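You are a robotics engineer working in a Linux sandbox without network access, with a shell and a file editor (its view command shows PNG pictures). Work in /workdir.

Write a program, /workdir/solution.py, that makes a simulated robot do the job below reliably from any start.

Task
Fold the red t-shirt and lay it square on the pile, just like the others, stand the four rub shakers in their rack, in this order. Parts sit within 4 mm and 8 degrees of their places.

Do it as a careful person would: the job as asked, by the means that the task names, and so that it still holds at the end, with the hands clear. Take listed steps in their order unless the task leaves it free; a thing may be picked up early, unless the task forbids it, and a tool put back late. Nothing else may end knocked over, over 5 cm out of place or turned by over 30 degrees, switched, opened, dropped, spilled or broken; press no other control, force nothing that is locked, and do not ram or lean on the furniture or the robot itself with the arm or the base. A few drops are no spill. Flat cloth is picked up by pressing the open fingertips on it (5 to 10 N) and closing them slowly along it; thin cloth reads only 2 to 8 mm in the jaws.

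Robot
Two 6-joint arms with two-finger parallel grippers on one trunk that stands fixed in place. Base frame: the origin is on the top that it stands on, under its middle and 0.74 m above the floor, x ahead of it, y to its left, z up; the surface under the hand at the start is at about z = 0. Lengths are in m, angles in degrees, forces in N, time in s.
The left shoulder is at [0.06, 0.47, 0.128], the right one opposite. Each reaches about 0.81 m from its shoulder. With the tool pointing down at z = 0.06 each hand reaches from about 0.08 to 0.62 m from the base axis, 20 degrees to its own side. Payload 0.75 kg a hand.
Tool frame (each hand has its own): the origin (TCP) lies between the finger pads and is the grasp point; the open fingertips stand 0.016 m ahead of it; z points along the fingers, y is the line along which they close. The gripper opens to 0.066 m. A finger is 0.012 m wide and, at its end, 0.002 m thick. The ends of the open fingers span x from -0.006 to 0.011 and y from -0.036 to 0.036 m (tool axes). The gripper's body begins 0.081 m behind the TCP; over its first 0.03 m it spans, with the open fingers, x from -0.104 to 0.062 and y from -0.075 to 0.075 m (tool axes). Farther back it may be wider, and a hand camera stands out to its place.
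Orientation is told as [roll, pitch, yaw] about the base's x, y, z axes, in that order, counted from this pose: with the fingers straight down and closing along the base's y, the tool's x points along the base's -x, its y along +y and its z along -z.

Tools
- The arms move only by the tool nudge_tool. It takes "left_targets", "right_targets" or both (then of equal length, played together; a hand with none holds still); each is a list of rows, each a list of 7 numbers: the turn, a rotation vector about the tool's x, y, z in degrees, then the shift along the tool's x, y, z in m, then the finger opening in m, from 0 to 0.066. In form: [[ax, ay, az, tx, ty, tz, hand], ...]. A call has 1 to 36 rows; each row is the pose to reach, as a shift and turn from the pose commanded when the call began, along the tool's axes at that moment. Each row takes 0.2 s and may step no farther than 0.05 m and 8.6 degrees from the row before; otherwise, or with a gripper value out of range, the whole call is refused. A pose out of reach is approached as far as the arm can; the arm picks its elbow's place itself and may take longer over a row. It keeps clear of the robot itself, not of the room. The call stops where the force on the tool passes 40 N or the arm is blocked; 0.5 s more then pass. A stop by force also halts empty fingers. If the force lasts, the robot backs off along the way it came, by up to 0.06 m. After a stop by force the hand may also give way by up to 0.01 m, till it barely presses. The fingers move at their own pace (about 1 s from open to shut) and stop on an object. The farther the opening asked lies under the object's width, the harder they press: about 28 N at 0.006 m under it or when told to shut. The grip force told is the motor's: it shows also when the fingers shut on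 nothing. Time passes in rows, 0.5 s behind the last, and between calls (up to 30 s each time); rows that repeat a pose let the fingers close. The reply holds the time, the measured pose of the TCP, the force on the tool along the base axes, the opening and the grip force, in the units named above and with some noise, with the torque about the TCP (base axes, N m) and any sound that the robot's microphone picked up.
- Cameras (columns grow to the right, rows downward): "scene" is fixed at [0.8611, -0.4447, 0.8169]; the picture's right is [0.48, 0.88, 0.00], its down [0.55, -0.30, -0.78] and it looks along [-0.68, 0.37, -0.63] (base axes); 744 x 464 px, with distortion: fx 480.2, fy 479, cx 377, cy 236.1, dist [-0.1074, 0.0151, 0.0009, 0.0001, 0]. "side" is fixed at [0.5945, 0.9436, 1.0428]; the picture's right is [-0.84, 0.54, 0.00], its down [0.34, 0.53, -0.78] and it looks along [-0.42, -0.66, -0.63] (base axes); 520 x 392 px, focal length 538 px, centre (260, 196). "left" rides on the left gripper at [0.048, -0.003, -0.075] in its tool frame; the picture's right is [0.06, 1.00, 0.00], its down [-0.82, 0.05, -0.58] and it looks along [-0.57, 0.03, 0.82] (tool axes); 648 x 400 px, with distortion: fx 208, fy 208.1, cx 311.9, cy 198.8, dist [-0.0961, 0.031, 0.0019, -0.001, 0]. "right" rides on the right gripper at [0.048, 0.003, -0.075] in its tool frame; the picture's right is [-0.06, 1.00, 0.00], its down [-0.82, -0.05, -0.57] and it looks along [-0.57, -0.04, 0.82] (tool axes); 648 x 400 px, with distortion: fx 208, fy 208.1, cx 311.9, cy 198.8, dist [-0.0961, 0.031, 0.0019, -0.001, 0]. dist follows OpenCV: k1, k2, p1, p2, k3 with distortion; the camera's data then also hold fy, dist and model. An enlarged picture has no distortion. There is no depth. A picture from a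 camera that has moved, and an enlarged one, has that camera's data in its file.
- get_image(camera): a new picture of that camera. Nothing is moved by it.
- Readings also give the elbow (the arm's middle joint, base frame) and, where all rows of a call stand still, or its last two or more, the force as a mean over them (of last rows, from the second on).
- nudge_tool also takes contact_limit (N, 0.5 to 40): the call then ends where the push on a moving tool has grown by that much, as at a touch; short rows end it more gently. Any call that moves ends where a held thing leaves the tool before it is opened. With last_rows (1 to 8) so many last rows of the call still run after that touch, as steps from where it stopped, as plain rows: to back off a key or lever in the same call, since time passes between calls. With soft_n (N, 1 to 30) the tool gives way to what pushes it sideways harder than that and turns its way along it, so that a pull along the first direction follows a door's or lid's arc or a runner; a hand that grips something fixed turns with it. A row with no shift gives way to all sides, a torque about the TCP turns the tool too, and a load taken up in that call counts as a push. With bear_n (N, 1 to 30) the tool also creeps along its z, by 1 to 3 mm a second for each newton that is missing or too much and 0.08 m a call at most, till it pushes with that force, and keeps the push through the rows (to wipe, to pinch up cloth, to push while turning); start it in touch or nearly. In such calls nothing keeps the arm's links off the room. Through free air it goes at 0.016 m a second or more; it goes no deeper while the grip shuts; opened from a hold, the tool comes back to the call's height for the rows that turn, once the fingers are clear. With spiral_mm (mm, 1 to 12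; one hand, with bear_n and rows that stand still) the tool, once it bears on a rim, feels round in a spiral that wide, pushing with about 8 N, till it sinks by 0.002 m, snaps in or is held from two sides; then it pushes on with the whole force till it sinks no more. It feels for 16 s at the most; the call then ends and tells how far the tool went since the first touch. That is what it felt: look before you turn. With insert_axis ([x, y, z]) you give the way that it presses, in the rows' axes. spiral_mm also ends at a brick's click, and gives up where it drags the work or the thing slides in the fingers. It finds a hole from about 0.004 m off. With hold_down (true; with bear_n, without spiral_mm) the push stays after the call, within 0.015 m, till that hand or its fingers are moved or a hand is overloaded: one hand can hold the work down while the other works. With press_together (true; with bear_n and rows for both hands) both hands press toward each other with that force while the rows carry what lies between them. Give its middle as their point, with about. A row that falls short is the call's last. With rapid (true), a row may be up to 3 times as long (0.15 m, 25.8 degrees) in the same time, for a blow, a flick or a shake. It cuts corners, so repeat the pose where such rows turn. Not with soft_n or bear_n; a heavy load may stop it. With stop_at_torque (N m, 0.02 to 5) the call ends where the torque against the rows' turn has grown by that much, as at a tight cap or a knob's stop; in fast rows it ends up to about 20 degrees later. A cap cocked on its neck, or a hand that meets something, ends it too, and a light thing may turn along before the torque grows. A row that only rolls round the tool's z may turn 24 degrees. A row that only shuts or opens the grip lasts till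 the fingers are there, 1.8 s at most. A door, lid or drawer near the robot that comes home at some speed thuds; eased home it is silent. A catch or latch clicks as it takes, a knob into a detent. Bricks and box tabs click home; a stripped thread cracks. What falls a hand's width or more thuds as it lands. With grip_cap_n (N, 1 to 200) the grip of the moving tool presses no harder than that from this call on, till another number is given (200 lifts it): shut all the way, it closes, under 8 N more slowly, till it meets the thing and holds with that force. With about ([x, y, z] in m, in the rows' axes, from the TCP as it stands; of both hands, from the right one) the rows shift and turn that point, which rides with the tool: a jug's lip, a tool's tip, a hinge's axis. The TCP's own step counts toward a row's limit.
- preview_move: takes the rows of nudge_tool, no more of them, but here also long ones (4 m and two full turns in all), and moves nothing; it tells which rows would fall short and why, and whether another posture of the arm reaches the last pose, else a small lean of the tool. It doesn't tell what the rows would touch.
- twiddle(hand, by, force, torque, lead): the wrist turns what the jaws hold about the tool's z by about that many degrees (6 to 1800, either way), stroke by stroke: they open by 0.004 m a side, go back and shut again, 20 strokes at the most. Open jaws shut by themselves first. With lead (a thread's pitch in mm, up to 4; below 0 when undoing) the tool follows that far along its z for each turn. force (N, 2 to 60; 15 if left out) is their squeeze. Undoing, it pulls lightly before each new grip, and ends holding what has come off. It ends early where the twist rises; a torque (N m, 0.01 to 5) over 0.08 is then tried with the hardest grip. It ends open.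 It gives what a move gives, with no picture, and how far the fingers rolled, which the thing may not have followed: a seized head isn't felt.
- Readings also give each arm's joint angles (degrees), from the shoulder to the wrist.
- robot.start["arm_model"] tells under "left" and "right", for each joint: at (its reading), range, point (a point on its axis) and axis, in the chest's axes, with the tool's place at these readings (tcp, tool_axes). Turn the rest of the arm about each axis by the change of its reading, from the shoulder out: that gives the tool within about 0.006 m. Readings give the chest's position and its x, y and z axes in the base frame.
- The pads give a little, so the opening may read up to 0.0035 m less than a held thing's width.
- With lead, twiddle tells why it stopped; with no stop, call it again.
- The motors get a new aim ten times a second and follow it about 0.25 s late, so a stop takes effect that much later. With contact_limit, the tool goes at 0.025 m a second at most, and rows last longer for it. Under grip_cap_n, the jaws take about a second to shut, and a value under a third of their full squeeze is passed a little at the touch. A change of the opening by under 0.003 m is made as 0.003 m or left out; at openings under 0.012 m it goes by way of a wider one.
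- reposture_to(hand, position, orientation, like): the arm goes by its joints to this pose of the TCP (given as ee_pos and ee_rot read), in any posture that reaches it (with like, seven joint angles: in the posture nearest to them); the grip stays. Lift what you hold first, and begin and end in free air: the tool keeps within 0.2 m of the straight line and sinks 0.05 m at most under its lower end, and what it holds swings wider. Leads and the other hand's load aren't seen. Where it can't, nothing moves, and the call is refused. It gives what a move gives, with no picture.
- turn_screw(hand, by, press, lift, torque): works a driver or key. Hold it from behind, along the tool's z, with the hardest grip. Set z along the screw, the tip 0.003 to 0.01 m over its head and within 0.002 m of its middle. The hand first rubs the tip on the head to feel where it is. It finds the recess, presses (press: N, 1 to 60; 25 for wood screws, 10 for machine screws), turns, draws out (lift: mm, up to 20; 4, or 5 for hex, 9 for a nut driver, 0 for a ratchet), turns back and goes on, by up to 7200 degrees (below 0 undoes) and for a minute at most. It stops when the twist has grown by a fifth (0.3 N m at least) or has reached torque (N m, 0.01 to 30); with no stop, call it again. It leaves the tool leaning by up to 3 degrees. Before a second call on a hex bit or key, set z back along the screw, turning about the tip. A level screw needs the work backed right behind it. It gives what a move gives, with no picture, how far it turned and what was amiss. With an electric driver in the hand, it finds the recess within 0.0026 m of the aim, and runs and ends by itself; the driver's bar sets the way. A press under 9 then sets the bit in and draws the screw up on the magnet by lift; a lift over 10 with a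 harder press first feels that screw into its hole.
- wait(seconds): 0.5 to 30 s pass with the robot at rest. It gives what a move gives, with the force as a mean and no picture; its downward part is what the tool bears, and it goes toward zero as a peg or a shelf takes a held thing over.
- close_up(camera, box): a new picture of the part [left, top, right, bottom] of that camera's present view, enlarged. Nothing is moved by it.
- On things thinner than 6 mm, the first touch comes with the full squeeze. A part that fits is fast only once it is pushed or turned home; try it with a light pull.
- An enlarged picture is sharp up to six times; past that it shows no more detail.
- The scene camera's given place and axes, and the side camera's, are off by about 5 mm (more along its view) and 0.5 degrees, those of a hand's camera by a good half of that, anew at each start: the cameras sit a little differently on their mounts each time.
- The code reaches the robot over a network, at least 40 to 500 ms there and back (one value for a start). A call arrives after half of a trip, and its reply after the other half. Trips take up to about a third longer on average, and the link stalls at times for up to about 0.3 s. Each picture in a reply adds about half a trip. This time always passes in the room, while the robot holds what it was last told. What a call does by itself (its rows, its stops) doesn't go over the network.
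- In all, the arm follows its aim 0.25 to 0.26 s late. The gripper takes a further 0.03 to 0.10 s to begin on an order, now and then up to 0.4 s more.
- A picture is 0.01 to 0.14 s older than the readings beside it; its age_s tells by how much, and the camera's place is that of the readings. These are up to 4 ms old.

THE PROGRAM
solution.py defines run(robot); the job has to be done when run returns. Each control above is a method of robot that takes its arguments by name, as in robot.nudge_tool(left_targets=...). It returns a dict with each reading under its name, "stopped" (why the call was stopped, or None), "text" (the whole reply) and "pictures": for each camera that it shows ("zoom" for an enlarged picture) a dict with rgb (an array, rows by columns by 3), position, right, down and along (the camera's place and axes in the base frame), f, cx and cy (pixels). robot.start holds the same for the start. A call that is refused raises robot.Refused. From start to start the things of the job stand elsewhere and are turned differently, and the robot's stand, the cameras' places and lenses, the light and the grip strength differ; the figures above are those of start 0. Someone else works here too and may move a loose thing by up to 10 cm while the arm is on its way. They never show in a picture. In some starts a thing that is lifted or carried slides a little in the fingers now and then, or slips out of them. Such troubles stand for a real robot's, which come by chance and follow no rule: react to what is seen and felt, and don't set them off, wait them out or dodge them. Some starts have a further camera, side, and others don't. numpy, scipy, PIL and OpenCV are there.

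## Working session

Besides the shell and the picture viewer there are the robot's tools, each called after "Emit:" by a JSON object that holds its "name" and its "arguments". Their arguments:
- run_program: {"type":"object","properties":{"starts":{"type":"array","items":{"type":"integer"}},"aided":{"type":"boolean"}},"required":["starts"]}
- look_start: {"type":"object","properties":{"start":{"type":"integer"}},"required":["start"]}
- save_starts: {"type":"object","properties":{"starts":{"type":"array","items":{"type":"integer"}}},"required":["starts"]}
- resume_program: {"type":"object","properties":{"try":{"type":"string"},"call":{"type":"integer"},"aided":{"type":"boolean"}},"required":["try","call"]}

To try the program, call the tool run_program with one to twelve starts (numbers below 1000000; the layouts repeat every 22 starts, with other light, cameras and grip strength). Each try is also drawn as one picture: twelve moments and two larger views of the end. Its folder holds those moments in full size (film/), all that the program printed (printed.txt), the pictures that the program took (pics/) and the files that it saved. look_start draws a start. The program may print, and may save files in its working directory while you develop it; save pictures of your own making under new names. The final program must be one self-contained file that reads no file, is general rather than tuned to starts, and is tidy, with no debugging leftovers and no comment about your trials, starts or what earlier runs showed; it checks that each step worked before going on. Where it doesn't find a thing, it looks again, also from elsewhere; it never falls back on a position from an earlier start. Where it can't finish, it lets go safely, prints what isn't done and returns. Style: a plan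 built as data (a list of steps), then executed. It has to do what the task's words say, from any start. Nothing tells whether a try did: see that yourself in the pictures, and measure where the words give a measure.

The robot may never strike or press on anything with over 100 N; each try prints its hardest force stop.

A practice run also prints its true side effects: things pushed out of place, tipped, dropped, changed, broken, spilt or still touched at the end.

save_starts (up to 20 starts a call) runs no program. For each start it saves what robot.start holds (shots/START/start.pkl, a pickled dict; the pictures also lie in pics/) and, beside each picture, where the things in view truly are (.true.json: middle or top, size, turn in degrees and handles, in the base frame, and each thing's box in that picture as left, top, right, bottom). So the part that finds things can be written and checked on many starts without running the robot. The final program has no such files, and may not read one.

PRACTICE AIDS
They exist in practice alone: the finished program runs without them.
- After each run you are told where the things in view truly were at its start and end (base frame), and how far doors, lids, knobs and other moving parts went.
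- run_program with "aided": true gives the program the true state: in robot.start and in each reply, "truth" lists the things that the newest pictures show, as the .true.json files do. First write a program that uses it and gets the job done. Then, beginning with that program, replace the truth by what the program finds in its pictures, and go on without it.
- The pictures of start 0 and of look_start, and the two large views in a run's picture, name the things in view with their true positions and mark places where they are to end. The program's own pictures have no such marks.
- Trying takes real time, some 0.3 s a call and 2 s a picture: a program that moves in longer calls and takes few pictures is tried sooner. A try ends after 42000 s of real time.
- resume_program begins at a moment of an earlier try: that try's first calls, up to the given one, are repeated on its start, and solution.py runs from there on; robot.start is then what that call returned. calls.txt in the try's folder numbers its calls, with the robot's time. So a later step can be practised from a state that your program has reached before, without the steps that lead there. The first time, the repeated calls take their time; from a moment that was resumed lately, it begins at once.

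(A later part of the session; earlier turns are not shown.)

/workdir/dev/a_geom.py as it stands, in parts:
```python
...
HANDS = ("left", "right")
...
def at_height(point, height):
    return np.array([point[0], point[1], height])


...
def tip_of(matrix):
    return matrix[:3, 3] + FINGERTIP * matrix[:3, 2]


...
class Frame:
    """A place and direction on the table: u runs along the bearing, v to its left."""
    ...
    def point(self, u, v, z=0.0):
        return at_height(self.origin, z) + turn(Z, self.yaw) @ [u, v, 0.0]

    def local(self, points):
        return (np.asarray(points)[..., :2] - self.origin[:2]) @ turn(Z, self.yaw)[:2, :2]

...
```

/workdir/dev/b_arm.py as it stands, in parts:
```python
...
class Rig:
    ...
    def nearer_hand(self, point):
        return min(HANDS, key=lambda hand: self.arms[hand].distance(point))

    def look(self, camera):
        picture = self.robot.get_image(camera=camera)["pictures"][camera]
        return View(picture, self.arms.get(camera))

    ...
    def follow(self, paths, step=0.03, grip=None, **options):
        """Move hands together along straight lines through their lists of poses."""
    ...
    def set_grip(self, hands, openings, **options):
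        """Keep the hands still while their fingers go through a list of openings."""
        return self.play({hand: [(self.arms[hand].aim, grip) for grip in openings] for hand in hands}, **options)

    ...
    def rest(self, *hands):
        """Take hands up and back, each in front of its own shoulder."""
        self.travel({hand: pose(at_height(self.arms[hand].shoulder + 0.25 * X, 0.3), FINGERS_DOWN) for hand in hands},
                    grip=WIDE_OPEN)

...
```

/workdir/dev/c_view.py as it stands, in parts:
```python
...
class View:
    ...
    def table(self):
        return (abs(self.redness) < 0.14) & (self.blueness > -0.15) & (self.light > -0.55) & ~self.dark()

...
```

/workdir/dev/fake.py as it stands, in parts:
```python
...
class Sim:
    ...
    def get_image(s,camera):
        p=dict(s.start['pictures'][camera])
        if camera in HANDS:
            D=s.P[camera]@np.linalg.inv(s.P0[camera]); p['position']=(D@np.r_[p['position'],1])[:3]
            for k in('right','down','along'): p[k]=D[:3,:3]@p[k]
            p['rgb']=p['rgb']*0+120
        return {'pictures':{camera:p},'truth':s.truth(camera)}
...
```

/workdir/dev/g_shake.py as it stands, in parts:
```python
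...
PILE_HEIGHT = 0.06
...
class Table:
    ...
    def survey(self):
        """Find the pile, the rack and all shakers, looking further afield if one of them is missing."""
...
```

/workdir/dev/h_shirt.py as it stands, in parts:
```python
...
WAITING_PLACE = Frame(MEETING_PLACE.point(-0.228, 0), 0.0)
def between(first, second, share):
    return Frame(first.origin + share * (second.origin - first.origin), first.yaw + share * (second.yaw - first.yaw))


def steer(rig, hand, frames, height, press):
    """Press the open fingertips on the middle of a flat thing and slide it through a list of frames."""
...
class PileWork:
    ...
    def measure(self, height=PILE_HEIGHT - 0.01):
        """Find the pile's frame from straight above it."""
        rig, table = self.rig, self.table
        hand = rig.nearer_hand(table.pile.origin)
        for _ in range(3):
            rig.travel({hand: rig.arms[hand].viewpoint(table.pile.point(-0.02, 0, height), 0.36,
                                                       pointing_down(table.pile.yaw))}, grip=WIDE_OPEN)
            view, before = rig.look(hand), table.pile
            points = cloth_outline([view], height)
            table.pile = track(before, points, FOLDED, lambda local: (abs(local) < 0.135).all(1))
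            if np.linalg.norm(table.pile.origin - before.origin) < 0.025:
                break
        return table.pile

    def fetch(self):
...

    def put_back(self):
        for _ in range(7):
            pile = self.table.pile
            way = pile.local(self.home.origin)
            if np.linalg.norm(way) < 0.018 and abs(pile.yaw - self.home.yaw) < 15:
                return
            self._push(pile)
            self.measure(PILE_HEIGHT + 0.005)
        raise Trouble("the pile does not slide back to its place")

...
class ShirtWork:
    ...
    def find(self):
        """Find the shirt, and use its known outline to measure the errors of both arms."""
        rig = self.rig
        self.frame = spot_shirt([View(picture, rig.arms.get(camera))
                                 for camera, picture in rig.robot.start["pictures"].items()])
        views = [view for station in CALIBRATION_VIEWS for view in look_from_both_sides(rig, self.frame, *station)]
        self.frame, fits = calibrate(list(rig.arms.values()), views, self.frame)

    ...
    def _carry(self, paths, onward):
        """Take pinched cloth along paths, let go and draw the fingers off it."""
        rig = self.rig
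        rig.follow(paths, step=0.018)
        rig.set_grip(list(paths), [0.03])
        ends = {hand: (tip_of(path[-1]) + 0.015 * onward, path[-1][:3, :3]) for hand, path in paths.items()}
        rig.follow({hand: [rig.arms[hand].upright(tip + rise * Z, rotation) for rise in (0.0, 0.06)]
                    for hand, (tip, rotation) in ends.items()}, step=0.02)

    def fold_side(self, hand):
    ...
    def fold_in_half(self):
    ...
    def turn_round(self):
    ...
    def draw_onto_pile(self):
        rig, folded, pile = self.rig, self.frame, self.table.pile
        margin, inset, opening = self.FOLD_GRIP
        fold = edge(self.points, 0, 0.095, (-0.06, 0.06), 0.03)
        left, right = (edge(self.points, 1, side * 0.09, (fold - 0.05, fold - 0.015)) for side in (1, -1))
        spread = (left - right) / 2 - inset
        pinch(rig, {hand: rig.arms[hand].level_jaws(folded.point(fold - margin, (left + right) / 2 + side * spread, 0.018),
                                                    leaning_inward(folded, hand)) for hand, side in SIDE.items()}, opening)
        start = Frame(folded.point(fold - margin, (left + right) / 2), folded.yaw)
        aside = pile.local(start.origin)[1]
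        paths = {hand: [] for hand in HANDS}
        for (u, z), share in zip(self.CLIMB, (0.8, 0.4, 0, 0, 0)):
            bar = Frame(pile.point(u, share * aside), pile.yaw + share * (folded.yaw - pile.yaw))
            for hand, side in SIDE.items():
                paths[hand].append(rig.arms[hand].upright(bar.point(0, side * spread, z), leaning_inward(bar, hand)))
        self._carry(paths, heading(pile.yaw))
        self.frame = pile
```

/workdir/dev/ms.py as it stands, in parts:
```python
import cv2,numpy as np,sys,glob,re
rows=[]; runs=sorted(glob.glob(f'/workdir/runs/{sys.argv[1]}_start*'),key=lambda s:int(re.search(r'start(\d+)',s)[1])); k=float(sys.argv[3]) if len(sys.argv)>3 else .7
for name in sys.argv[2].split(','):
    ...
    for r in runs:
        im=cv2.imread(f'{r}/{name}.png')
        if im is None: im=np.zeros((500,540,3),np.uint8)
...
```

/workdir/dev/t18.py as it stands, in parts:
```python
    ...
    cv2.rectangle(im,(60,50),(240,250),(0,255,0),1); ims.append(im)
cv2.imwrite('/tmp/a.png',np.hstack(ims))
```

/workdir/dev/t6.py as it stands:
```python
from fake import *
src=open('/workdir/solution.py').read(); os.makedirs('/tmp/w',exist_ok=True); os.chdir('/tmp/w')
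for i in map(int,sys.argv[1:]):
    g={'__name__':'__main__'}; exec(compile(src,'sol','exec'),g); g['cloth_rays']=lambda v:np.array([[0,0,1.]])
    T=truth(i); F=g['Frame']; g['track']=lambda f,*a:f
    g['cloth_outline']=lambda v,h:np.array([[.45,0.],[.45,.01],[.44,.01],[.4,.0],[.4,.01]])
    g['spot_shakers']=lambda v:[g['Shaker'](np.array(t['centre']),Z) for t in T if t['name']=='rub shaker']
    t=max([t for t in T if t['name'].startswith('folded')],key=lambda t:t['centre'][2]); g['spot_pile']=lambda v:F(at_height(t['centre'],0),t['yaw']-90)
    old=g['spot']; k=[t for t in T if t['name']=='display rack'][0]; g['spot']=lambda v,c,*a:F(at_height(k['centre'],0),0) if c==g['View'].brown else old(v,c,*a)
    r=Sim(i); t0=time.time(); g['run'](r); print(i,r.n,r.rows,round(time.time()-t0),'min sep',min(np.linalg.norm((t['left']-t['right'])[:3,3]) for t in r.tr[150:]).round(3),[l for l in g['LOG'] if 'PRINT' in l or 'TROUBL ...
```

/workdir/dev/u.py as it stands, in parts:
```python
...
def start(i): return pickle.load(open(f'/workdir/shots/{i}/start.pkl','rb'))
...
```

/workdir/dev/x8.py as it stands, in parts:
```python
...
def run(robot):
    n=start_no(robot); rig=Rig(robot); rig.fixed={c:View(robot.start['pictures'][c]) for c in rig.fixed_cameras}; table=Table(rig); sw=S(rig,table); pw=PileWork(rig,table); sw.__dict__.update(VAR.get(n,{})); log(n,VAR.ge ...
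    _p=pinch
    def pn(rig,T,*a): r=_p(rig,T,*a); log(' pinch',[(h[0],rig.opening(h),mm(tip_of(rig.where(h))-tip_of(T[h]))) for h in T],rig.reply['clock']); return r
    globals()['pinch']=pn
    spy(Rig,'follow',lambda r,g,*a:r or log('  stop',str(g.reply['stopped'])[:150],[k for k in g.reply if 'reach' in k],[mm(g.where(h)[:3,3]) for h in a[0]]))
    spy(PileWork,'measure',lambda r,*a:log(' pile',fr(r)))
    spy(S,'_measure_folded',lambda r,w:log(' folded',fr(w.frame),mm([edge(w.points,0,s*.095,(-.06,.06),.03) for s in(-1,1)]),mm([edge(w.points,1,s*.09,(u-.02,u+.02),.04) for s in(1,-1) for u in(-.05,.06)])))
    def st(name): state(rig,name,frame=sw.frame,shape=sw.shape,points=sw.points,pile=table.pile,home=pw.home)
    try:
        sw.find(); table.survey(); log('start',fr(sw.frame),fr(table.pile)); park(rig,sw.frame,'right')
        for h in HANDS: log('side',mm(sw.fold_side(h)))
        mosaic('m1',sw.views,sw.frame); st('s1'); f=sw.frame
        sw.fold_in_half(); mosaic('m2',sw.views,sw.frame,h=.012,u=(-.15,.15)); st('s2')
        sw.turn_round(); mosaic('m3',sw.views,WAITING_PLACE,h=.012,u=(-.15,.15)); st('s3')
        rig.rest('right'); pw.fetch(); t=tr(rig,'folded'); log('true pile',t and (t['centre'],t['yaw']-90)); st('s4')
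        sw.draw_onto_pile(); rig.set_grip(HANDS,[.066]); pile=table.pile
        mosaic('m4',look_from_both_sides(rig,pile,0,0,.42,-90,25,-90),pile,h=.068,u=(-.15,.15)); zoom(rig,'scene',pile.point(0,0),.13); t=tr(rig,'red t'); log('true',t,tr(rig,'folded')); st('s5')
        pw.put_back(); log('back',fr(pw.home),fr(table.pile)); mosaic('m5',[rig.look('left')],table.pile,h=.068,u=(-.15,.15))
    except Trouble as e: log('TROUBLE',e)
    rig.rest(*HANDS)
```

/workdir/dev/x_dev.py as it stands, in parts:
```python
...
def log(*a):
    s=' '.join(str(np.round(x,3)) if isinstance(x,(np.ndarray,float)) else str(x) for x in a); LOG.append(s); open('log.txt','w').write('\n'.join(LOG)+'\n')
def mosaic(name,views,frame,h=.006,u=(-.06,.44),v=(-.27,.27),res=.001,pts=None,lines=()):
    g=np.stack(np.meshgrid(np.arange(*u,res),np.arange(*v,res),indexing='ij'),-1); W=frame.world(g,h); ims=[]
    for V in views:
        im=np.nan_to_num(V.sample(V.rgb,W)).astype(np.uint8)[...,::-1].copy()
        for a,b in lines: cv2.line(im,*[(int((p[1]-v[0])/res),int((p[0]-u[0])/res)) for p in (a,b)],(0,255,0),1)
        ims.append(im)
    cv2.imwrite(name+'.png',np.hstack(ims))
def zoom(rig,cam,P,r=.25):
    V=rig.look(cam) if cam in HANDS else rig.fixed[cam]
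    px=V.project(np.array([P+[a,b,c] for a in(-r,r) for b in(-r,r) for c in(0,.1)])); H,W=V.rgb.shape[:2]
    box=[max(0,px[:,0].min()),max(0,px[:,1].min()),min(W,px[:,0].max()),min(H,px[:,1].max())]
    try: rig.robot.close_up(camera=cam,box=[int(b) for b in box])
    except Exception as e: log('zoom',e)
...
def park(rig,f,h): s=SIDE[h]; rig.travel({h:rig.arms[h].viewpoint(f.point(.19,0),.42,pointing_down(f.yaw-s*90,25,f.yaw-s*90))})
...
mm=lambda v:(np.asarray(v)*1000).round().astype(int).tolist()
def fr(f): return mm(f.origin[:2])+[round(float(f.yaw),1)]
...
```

```bash
cd /workdir
for n in 0 2 14 16 21 29; do echo == $n; cut -c1-200 runs/014_start$n/log.txt | grep -v "^true {"; done; python3 - <<'E'
import cv2,numpy as np
rows=[]
for name in ('m1','m2','m3','m4'):
    ims=[]
    for n in (0,2,6,7,14,16,21,28,29):
        im=cv2.imread(f'/workdir/runs/014_start{n}/{name}.png')
        if im is None: im=np.zeros((300,1080,3),np.uint8)
        w=im.shape[1]//2; im=np.hstack([im[:,w+135:w+270],im[:,270:405]]); cv2.putText(im,str(n),(3,20),0,.7,(0,255,255),2); ims.append(im)
    rows.append(np.hstack(ims))
cv2.imwrite('/tmp/a.png',cv2.resize(np.vstack(rows),None,fx=.75,fy=.75,interpolation=cv2.INTER_AREA))
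E
```

```text
== 0
0 {'SHOULDER_END': 0.012, 'FOLD_GRIP': (0.025, 0.015, 0.06)}
start [120, -57, 1.1] [364, 292, -21.0]
 pinch [('l', 0.0032, [-2, -4, 12])] 55.7
side [85, 75, 77, 80, 83]
 pinch [('r', 0.0032, [0, 2, 12])] 84.1
side [-84, -85, -85, -89, -91]
 pinch [('l', 0.0035, [6, 1, 7]), ('r', 0.0043, [2, 1, 8])] 107.7
 folded [439, -53, 183.9] [-83, 94] [95, 88, -96, -89]
 folded [189, 38, 8.0] [-88, 92] [94, 88, -98, -90]
 pile [356, 298, -18.0]
 pile [414, 44, -1.2]
true pile ([0.417, 0.048, 0.051], 0.0)
 pinch [('l', 0.0072, [-1, -3, 4]), ('r', 0.0064, [0, 0, -6])] 182.4
 pile [402, 244, -21.3]
TROUBLE the place [0.51 0.16 0.01] is out of reach
== 2
2 {}
start [118, -57, 1.7] [396, 340, -12.0]
 pinch [('l', 0.0032, [-2, -4, 9])] 47.8
side [84, 73, 78, 79, 80]
 pinch [('r', 0.0028, [0, 1, 15])] 78.6
side [-86, -83, -84, -85, -85]
 pinch [('l', 0.0044, [2, -1, 5]), ('r', 0.002, [1, 1, 10])] 102.4
 folded [422, -48, 178.9] [-86, 94] [79, 78, -91, -89]
 folded [183, 44, 6.8] [-88, 94] [97, 77, -91, -90]
 pile [386, 345, -9.4]
 pile [414, 46, -0.8]
true pile ([0.42, 0.047, 0.051], 0.0)
 pinch [('l', 0.0068, [3, 0, 4]), ('r', 0.0064, [1, 3, 0])] 172.1
 pile [412, 225, -14.5]
  stop None ['left hand out of reach, approached as far as the arm can'] [[423, 132, 25]]
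 pile [434, 266, -10.6]
 pile [449, 354, -14.2]
TROUBLE no hand can get behind the pile
== 14
14 {'SLEEVE_END': (0.106, -0.025), 'FOLD_GRIP': (0.012, 0.02, 0.046)}
start [123, -57, 2.5] [412, 276, 3.0]
 pinch [('l', 0.0036, [-3, -1, 12])] 52.9
side [76, 69, 77, 78, 80]
 pinch [('r', 0.0029, [-3, 1, 15])] 80.5
side [-79, -79, -83, -86, -85]
 pinch [('l', 0.0041, [0, -4, 8]), ('r', 0.0022, [2, 0, 10])] 106.4
 folded [437, -43, 176.3] [-92, 94] [75, 79, -90, -89]
 folded [179, 43, -6.1] [-94, 95] [81, 83, -89, -86]
 pile [401, 278, 2.3]
 pile [416, 44, 1.0]
true pile ([0.417, 0.041, 0.051], 1.0)
 pinch [('l', 0.0041, [2, -4, 5]), ('r', 0.0065, [-4, 2, 0])] 179.4
 pile [405, 214, -4.8]
 pile [406, 286, -2.9]
back [401, 278, 2.3] [406, 286, -2.9]
== 16
16 {'SLEEVE_END': (0.111, -0.02), 'SLEEVE_ARC': (0, 0.45), 'SHOULDER_GRIP': (0.026, 0.015, 0.046)}
start [122, -56, 1.9] [380, 316, -3.0]
 pinch [('l', 0.0025, [-1, -1, 11])] 66.0
side [75, 69, 76, 78, 81]
 pinch [('r', 0.0032, [0, 3, 15])] 91.8
side [-73, -77, -85, -87, -90]
 pinch [('l', 0.0068, [5, 0, 3]), ('r', 0.0036, [3, 1, 8])] 122.0
 folded [433, -47, 188.8] [-84, 95] [90, 78, -88, -89]
 folded [182, 45, 5.2] [-94, 95] [91, 80, -90, -90]
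 pile [374, 321, -0.4]
 pile [413, 45, 1.0]
true pile ([0.414, 0.044, 0.051], 2.0)
 pinch [('l', 0.0076, [2, -2, 2]), ('r', 0.0068, [-2, 4, 2])] 205.8
 pile [402, 229, -5.8]
 pile [407, 331, -4.0]
 pile [378, 312, 2.8]
back [374, 321, -0.4] [378, 312, 2.8]
== 21
21 {'SLEEVE_END': (0.116, -0.013), 'SLEEVE_ARC': (-0.02, 1.1)}
start [121, -56, 2.8] [364, 284, -9.0]
 pinch [('l', 0.0034, [1, 0, 12])] 51.4
 pinch [('l', 0.0019, [-1, 0, 5])] 75.8
side [81, 75, 77, 78, 78]
 pinch [('r', 0.0034, [-1, 2, 15])] 95.4
 pinch [('r', 0.0023, [-2, 0, 5])] 123.1
side [-83, -86, -87, -88, -89]
 pinch [('l', 0.0038, [5, 0, 3]), ('r', 0.0038, [3, -1, 9])] 148.0
 folded [442, -35, 188.1] [-85, 94] [90, 87, -83, -89]
 folded [190, 38, 3.7] [-93, 91] [87, 88, -89, -88]
 pile [368, 286, -7.8]
 pile [409, 44, -0.3]
true pile ([0.404, 0.04, 0.051], 0.0)
 pinch [('l', 0.0065, [3, -2, 5]), ('r', 0.0046, [0, 0, -2])] 220.8
 pile [388, 245, -9.4]
 pile [397, 295, -8.2]
 pile [360, 281, -5.7]
back [368, 286, -7.8] [360, 281, -5.7]
== 29
29 {'SLEEVE_END': (0.111, -0.02), 'SHOULDER_ARC': 0.65, 'FOLD_GRIP': (0.006, 0.02, 0.04)}
start [137, -57, 1.2] [396, 308, -12.0]
 pinch [('l', 0.003, [1, 1, 11])] 55.7
side [79, 69, 77, 79, 80]
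 pinch [('r', 0.003, [-1, 0, 13])] 82.4
side [-88, -81, -85, -87, -91]
 pinch [('l', 0.0035, [0, -1, 5]), ('r', 0.005, [0, -1, 6])] 114.1
 folded [454, -50, 183.5] [-88, 94] [90, 83, -90, -89]
 folded [184, 38, 4.1] [-91, 94] [91, 84, -90, -88]
 pile [391, 309, -6.5]
 pile [415, 46, -0.2]
true pile ([0.415, 0.044, 0.051], 1.0)
 pinch [('l', 0.0, [1, 1, 3]), ('r', 0.0035, [1, 2, 1])] 187.1
  stop stopped in row 3 (left hand): the held thing left the tool; the commanded pose is now the measured one [] [[273, 112, 72], [283, -7, 72]]
 pile [422, 216, -4.8]
 pile [425, 330, -11.5]
 pile [385, 332, -10.2]
 pile [388, 309, -8.1]
back [391, 309, -6.5] [388, 309, -8.1]
```

View /tmp/a.png

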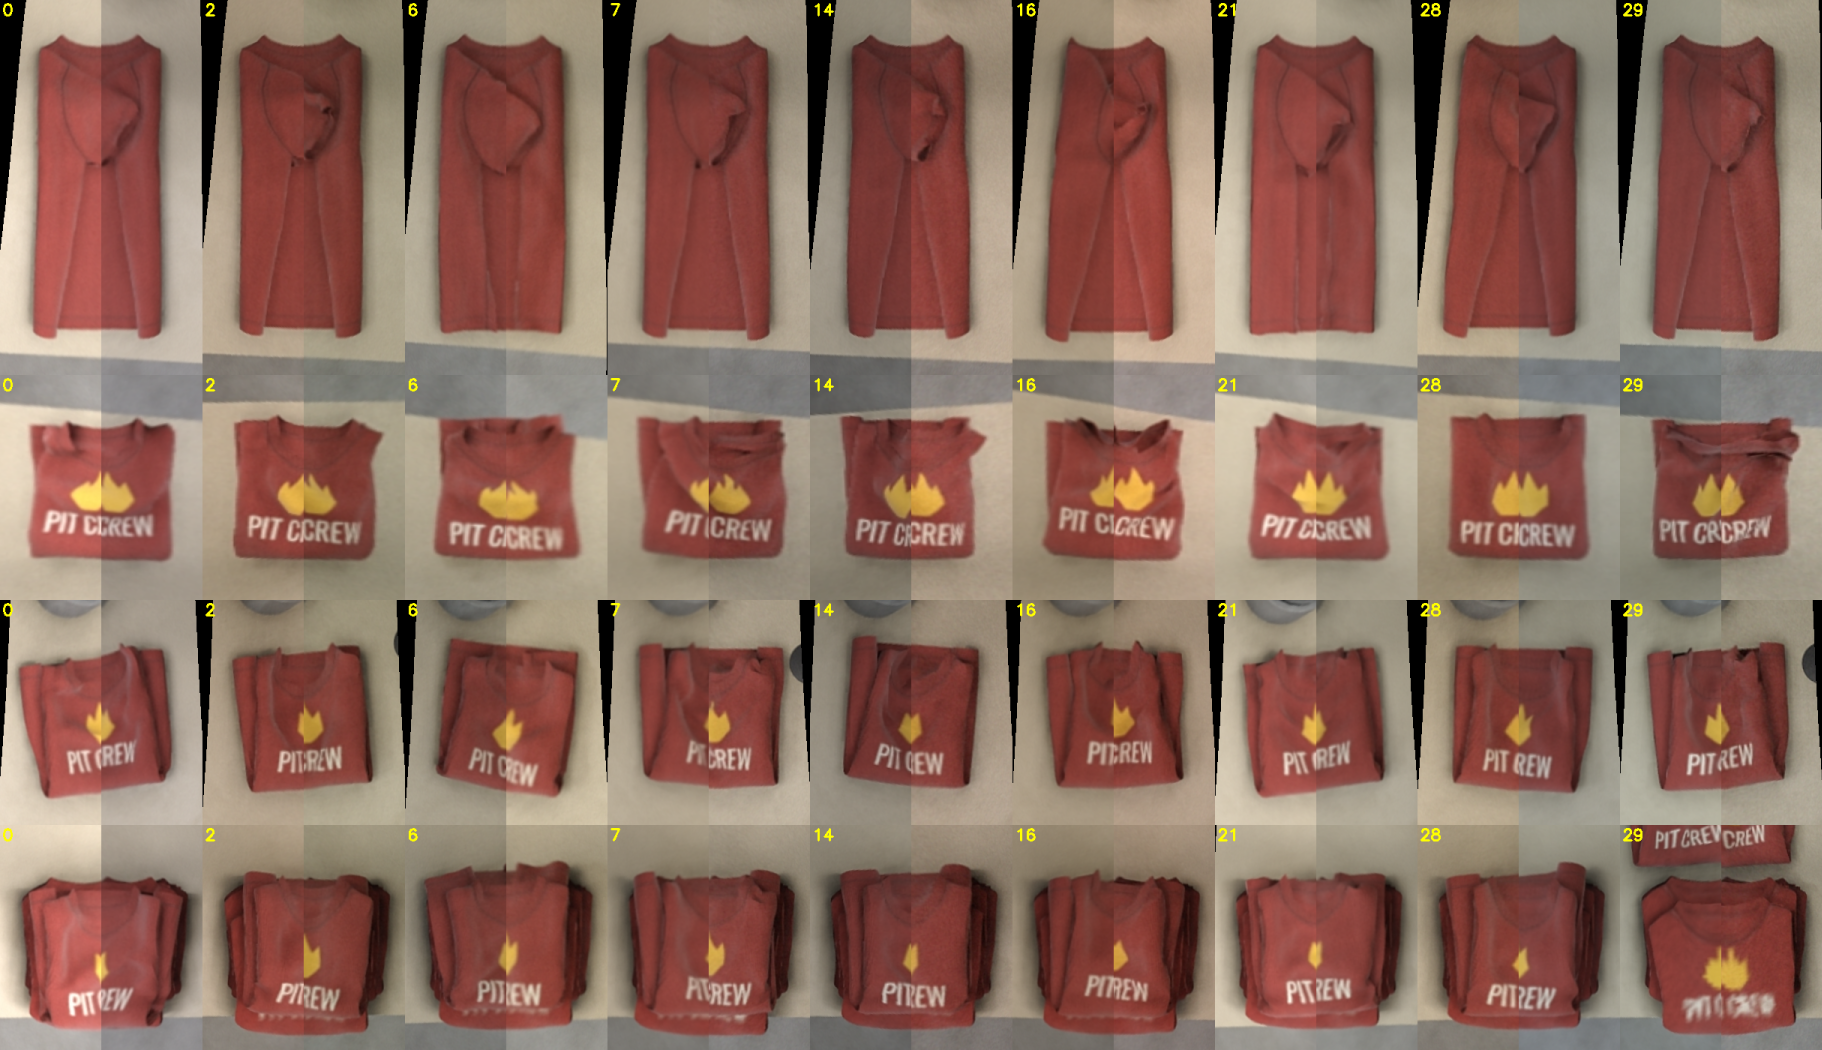

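```bash
cd /workdir; python3 - <<'E'
import cv2,numpy as np,glob
ims=[]
for n in (0,2,6,7,14,16,21,28):
    f=sorted(glob.glob(f'/workdir/runs/014_start{n}/pics/*zoom.png'))[-1]; im=cv2.imread(f); k=450/max(im.shape[:2]); im=cv2.resize(im,None,fx=k,fy=k,interpolation=cv2.INTER_AREA); o=np.zeros((420,450,3),np.uint8); o[:im.shape[0],:im.shape[1]]=im[:420,:450]; cv2.putText(o,str(n),(3,20),0,.7,(0,255,255),2); ims.append(o)
cv2.imwrite('/tmp/a.png',np.vstack([np.hstack(ims[:4]),np.hstack(ims[4:])]))
E
grep -h "^true {" runs/014_start{0,2,6,7,14,16,21,28}/log.txt | sed "s/'box.*} {/ PILE /; s/'size.*'yaw/yaw/; s/'tilt.*//; s/'name': '[a-z -]*', //g" | cut -c1-420
```

```text
true {'centre': [0.449, 0.049, 0.073], 'corners': [[0.356, -0.048, 0.07], [0.525, -0.035, 0.077], [0.525, 0.125, 0.082], [0.363, 0.154, 0.062]], 'top_z': 0.098, 'own_corners': [[0.353, -0.017, 0.065], [0.358, 0.12, 0.07], [0.411, 0.005, 0.066], [0.427, 0.092, 0.073]], 'lies_open': 0.28, 'neck': [0.363, 0.048, 0.067]} {'centre': [0.449, 0.045, 0.051], yaw': 87.0, 
true {'centre': [0.438, 0.053, 0.073], 'corners': [[0.512, -0.032, 0.068], [0.522, 0.126, 0.072], [0.337, 0.124, 0.063], [0.333, -0.026, 0.057]], 'top_z': 0.096, 'own_corners': [[0.344, -0.003, 0.053], [0.349, 0.103, 0.052], [0.432, 0.031, 0.066], [0.417, 0.101, 0.082]], 'lies_open': 0.26, 'neck': [0.354, 0.06, 0.068]} {'centre': [0.462, 0.045, 0.051], yaw': 89.0, 
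true {'centre': [0.42, 0.037, 0.07], 'corners': [[0.323, -0.05, 0.025], [0.499, -0.04, 0.083], [0.5, 0.117, 0.072], [0.308, 0.11, 0.043]], 'top_z': 0.095, 'own_corners': [[0.314, -0.004, 0.049], [0.312, 0.061, 0.054], [0.41, -0.013, 0.073], [0.413, 0.091, 0.076]], 'lies_open': 0.29, 'neck': [0.344, 0.044, 0.069]} {'centre': [0.445, 0.039, 0.051], yaw': 89.0, 
true {'centre': [0.431, 0.051, 0.072], 'corners': [[0.338, -0.052, 0.065], [0.513, -0.036, 0.074], [0.511, 0.134, 0.075], [0.327, 0.128, 0.042]], 'top_z': 0.094, 'own_corners': [[0.337, -0.027, 0.059], [0.331, 0.099, 0.046], [0.4, 0.109, 0.075], [0.42, 0.098, 0.082]], 'lies_open': 0.29, 'neck': [0.349, 0.057, 0.06]} {'centre': [0.459, 0.041, 0.051], yaw': 87.0, 
true {'centre': [0.431, 0.045, 0.073], 'corners': [[0.331, -0.046, 0.049], [0.514, -0.034, 0.078], [0.501, 0.121, 0.064], [0.321, 0.109, 0.048]], 'top_z': 0.094, 'own_corners': [[0.335, -0.006, 0.051], [0.332, 0.093, 0.05], [0.412, 0.091, 0.073], [0.423, 0.104, 0.081]], 'lies_open': 0.26, 'neck': [0.351, 0.045, 0.066]} {'centre': [0.452, 0.041, 0.051], yaw': 89.0, 
true {'centre': [0.433, 0.048, 0.074], 'corners': [[0.341, -0.041, 0.07], [0.514, -0.035, 0.079], [0.509, 0.125, 0.072], [0.339, 0.127, 0.06]], 'top_z': 0.099, 'own_corners': [[0.344, -0.019, 0.056], [0.344, 0.099, 0.053], [0.452, 0.011, 0.078], [0.419, 0.096, 0.08]], 'lies_open': 0.25, 'neck': [0.343, 0.059, 0.062]} {'centre': [0.455, 0.043, 0.051], yaw': 90.0, 
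true {'centre': [0.418, 0.043, 0.072], 'corners': [[0.324, -0.048, 0.063], [0.502, -0.036, 0.07], [0.495, 0.123, 0.068], [0.317, 0.123, 0.044]], 'top_z': 0.094, 'own_corners': [[0.325, 0.004, 0.066], [0.316, 0.071, 0.06], [0.388, 0.073, 0.07], [0.408, 0.097, 0.081]], 'lies_open': 0.27, 'neck': [0.331, 0.04, 0.07]} {'centre': [0.436, 0.038, 0.051], yaw': 87.0, 
true {'centre': [0.433, 0.042, 0.073], 'corners': [[0.334, -0.05, 0.057], [0.511, -0.041, 0.078], [0.513, 0.12, 0.075], [0.319, 0.124, 0.052]], 'top_z': 0.095, 'own_corners': [[0.336, -0.021, 0.057], [0.319, 0.091, 0.053], [0.433, 0.049, 0.066], [0.425, 0.082, 0.073]], 'lies_open': 0.28, 'neck': [0.35, 0.051, 0.067]} {'centre': [0.448, 0.038, 0.051], yaw': 86.0, 
```

View /tmp/a.png

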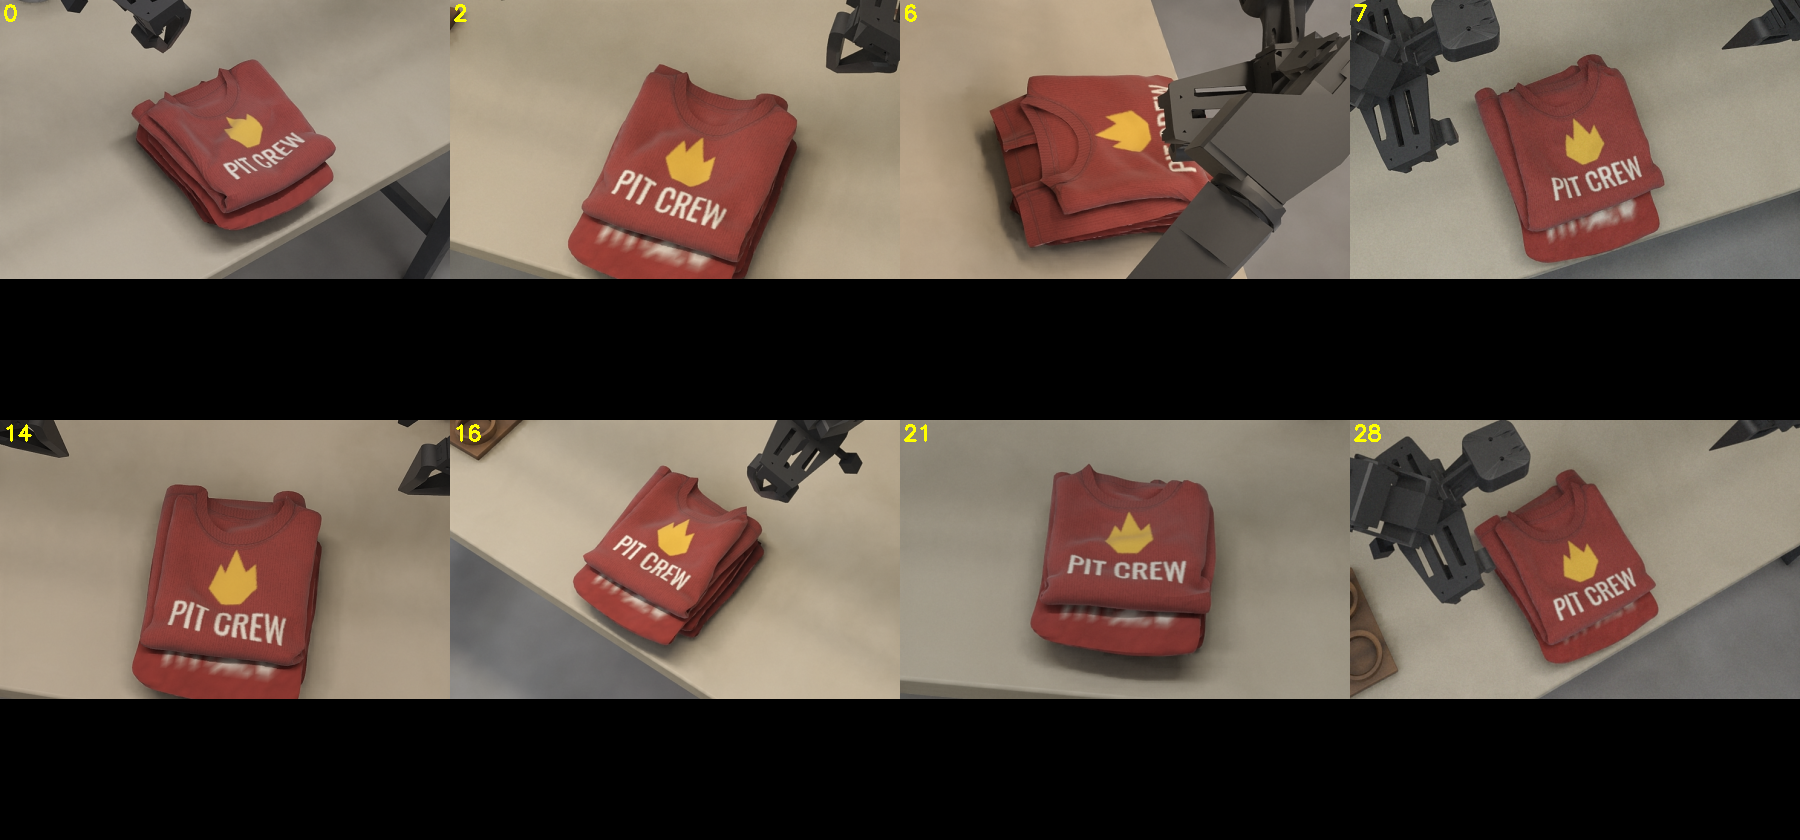

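```bash
cd /workdir; python3 - <<'E'
import cv2,numpy as np,glob
def tile(f,t,S=300):
    im=cv2.imread(f); k=S/max(im.shape[:2]); im=cv2.resize(im,None,fx=k,fy=k,interpolation=cv2.INTER_AREA); o=np.zeros((200,S,3),np.uint8); o[:im.shape[0],:im.shape[1]]=im[:200,:S]; cv2.putText(o,t,(3,16),0,.5,(0,255,255),1); return o
rows=[]
for k in (2,3,4):
    rows.append(np.hstack([tile(sorted(glob.glob(f'/workdir/runs/011_start{n}/pics/*zoom.png'))[k],f'{n}:{k}') for n in (2,14,21,22,29,36)]))
ims=[]
for n in (0,2,14,16,21,29):
    fs=sorted(glob.glob(f'/workdir/runs/014_start{n}/pics/*.png')); sc=[f for f in fs if 'scene' in f]; z=[f for f in fs if 'zoom' in f][0]
    s=[f for f in sc if f<z][-1]; ims.append(tile(fs[fs.index(s)-1],f'014 {n}'))
rows.append(np.hstack(ims)); cv2.imwrite('/tmp/a.png',np.vstack(rows))
E
```

```text
(no output)
```

View /tmp/a.png

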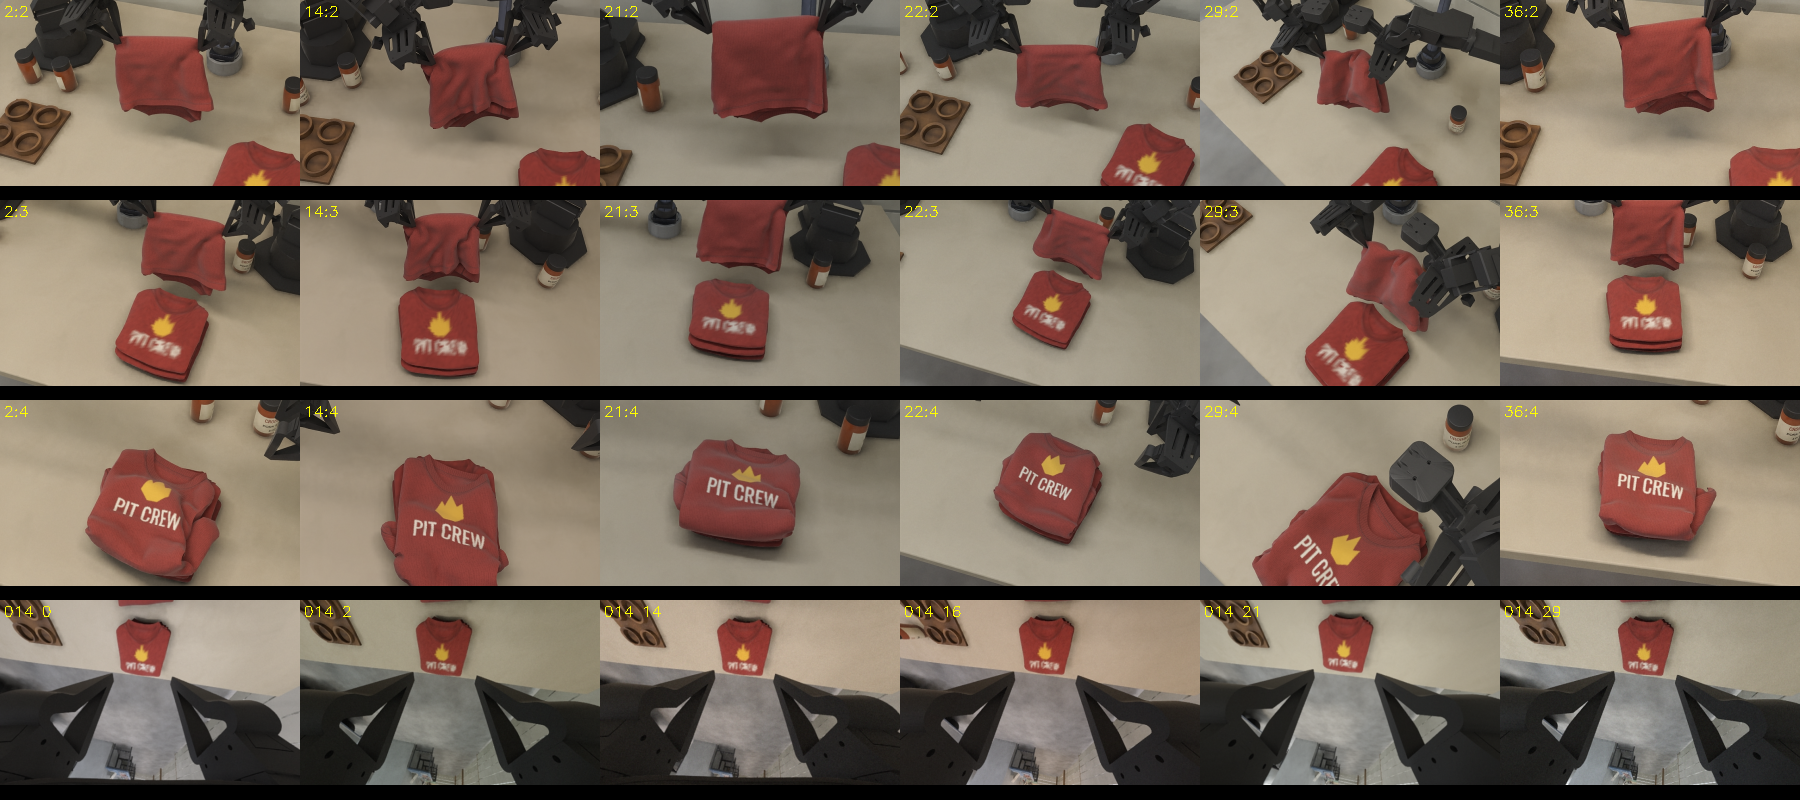

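```bash
cd /workdir/dev
python3 - <<'E'
p='h_shirt.py'; s=open(p).read()
s=s.replace('''        rig.follow(paths, step=0.018)
        rig.set_grip(list(paths), [0.03])
        ends = {hand: (tip_of(path[-1]) + 0.015 * onward, path[-1][:3, :3]) for hand, path in paths.items()}
''','''        rig.follow(paths, step=0.018)
        rig.set_grip(list(paths), [0.03])
        ends = {hand: (tip_of(rig.arms[hand].aim) + 0.015 * onward, path[-1][:3, :3]) for hand, path in paths.items()}
''')
s=s.replace("zip(self.CLIMB, (0.8, 0.4, 0, 0, 0))","zip(self.CLIMB, (0.8, 0.3, 0, 0, 0, 0, 0, 0, 0))")
s=s.replace('''    def put_back(self):
''','''    def slide_back(self):
        pile = self.table.pile
        corner = Frame(np.array([pile.origin[0], self.home.origin[1] - 0.03, 0.0]), self.home.yaw * 0.7)
        steer(self.rig, "left", [pile, between(pile, corner, 0.5), corner, self.home], PILE_HEIGHT + 0.016, self.BACK)
        self.table.pile = self.home
        self.measure(PILE_HEIGHT + 0.005)

    def put_back(self):
''')
s=s.replace("hand = rig.nearer_hand(table.pile.origin)\n        for _ in range(3):\n            rig.travel","hand = rig.nearer_hand(table.pile.origin)\n        for _ in range(3):\n            rig.travel").replace("view, before = rig.look(hand), table.pile","view, before = rig.look(hand), table.pile\n            self.view = view")
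open(p,'w').write(s)
s=open('x8.py').read()
i=s.index('A=dict'); j=s.index('def run')
s=s[:i]+'''HEMP=dict(SLEEVE_END=(.116,-.013),SLEEVE_ARC=(-.02,1.1)); ROLL=dict(SLEEVE_END=(.106,-.015)); G1=dict(SHOULDER_GRIP=(.008,.028,.034),SHOULDER_END=.015); G2=dict(SHOULDER_GRIP=(.016,.012,.04),SHOULDER_END=.02)
P1=((-.14,.10),(-.125,.20),(-.10,.21),(-.06,.225),(-.01,.195),(.04,.145),(.075,.10),(.084,.08))
P2=((-.14,.10),(-.12,.17),(-.085,.19),(-.03,.195),(.02,.17),(.06,.125),(.084,.082))
P3=((-.14,.10),(-.125,.20),(-.11,.235),(-.07,.235),(0,.18),(.055,.125),(.084,.085))
P4=((-.14,.10),(-.125,.20),(-.10,.215),(-.065,.225),(0,.165),(.06,.105),(.084,.08))
V=lambda a,g,p,b,**k:dict(a,**g,CLIMB=globals()[p],P=p,BACK=b,**k)
VAR={0:V(ROLL,G1,'P1',7),22:V(HEMP,G1,'P1',14),2:V(ROLL,G2,'P2',14),24:V(HEMP,G1,'P2',7),6:V(ROLL,G1,'P3',14),28:V(HEMP,G2,'P3',7),7:V(ROLL,G1,'P4',4),29:V(HEMP,G2,'P4',20),
     14:V(ROLL,G1,'P1',10,FOLD_GRIP=(.022,.015,.054)),21:V(HEMP,G1,'P4',10,FOLD_GRIP=(.013,.015,.046))}
'''+s[j:]
s=s.replace("log(n,VAR.get(n))","log(n,{k:v for k,v in VAR[n].items() if k!='CLIMB'}); pw.BACK=sw.BACK")
i=s.index("    try:\n"); s=s[:i]+'''    def truth_now(tag,f):
        T=rig.robot.get_image(camera='scene').get('truth',[]); t=[t for t in T if t['name']=='red t-shirt']; P=sorted([t for t in T if t['name'].startswith('folded')],key=lambda t:-t['centre'][2])
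        if P and f is None: f=Frame(at_height(P[0]['centre'],0),P[0]['yaw']-90)
        if t and f: log('T',tag,'corners',mm(f.local(t[0]['corners'])),'hem',mm(f.local(t[0]['own_corners'][:2])),'neck',mm(f.local(t[0]['neck'])),'top',t[0]['top_z'],'slabs',fr(f),[mm(f.local(p['centre'])) for p in P[1:]])
    try:
        sw.find(); table.survey(); log('start',fr(sw.frame),fr(table.pile)); park(rig,sw.frame,'right')
        for h in HANDS: log('side',mm(sw.fold_side(h)))
        mosaic('m1',sw.views,sw.frame); st('s1'); f=sw.frame
        sw.fold_in_half(); truth_now('half',sw.frame); st('s2')
        sw.turn_round(); mosaic('m3',sw.views,WAITING_PLACE,h=.018,u=(-.15,.15)); truth_now('turned',sw.frame); st('s3')
        rig.rest('right'); pw.fetch(); truth_now('fetched',None); st('s4')
        sw.draw_onto_pile(); rig.rest('right'); pile=table.pile; pw.measure(.065); table.pile=pile
        mosaic('m4',[pw.view],pile,h=.075,u=(-.15,.15)); zoom(rig,'scene',pile.point(0,0),.12); truth_now('laid',None); st('s5')
        pw.slide_back(); log('back',fr(pw.home),fr(table.pile)); mosaic('m5',[pw.view],pw.home,h=.075,u=(-.15,.15)); rig.rest('left'); truth_now('back',None); zoom(rig,'scene',table.pile.point(0,0),.12)
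    except Trouble as e: log('TROUBLE',e)
    rig.rest(*HANDS)
'''
open('x9.py','w').write(s)
E
cat > mm.py <<'E'
"mm.py RUN m1,m3 scale: mosaics of all starts -> /tmp/a.png"
import cv2,numpy as np,sys,glob,re
runs=sorted(glob.glob(f'/workdir/runs/{sys.argv[1]}_start*'),key=lambda s:int(re.search(r'start(\d+)',s)[1])); k=float(sys.argv[3]); rows=[]
for name in sys.argv[2].split(','):
    ims=[]
    for r in runs:
        if name[0]=='z':
            fs=sorted(glob.glob(r+'/pics/*zoom.png')); im=cv2.imread(fs[int(name[1:])]) if len(fs)>int(name[1:]) else None
            if im is not None: h,w=im.shape[:2]; im=cv2.resize(im[:,max(0,(w-h)//2):(w+h)//2],(270,270),interpolation=cv2.INTER_AREA)
        else:
            im=cv2.imread(f'{r}/{name}.png')
            if im is not None: w=im.shape[1]//2; im=np.hstack([im[:,w+135:w+270],im[:,270:405]]) if w>300 else im[:,135:405].copy()
        ims.append(im)
    H=max([i.shape[0] for i in ims if i is not None]+[30]); ims=[np.zeros((H,270,3),np.uint8) if i is None else i for i in ims]
    for r,im in zip(runs,ims): cv2.putText(im,r.split('start')[1],(3,20),0,.7,(0,255,255),2)
    rows.append(np.hstack(ims))
cv2.imwrite('/tmp/a.png',cv2.resize(np.vstack(rows),None,fx=k,fy=k,interpolation=cv2.INTER_AREA))
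E
./mk a_geom.py b_arm.py c_view.py d_cal.py e_cloth.py f_find.py g_shake.py h_shirt.py x_dev.py x9.py; (for i in 2 7 0 6; do echo $i; done) | xargs -P 2 -n 2 python3 -W ignore t6.py 2>&1 | tail -30
```

```text
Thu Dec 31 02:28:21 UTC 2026
0 83 640 4 min sep 0.116 [' pile [405, 40, 0.0]', ' pile [355, 302, -17.0]']
6 83 649 4 min sep 0.115 [' pile [405, 40, 0.0]', ' pile [389, 408, -8.0]']
2 83 637 5 min sep 0.148 [' pile [405, 40, 0.0]', ' pile [390, 347, -9.0]']
7 83 641 4 min sep 0.117 [' pile [405, 40, 0.0]', ' pile [390, 308, -6.0]']
```

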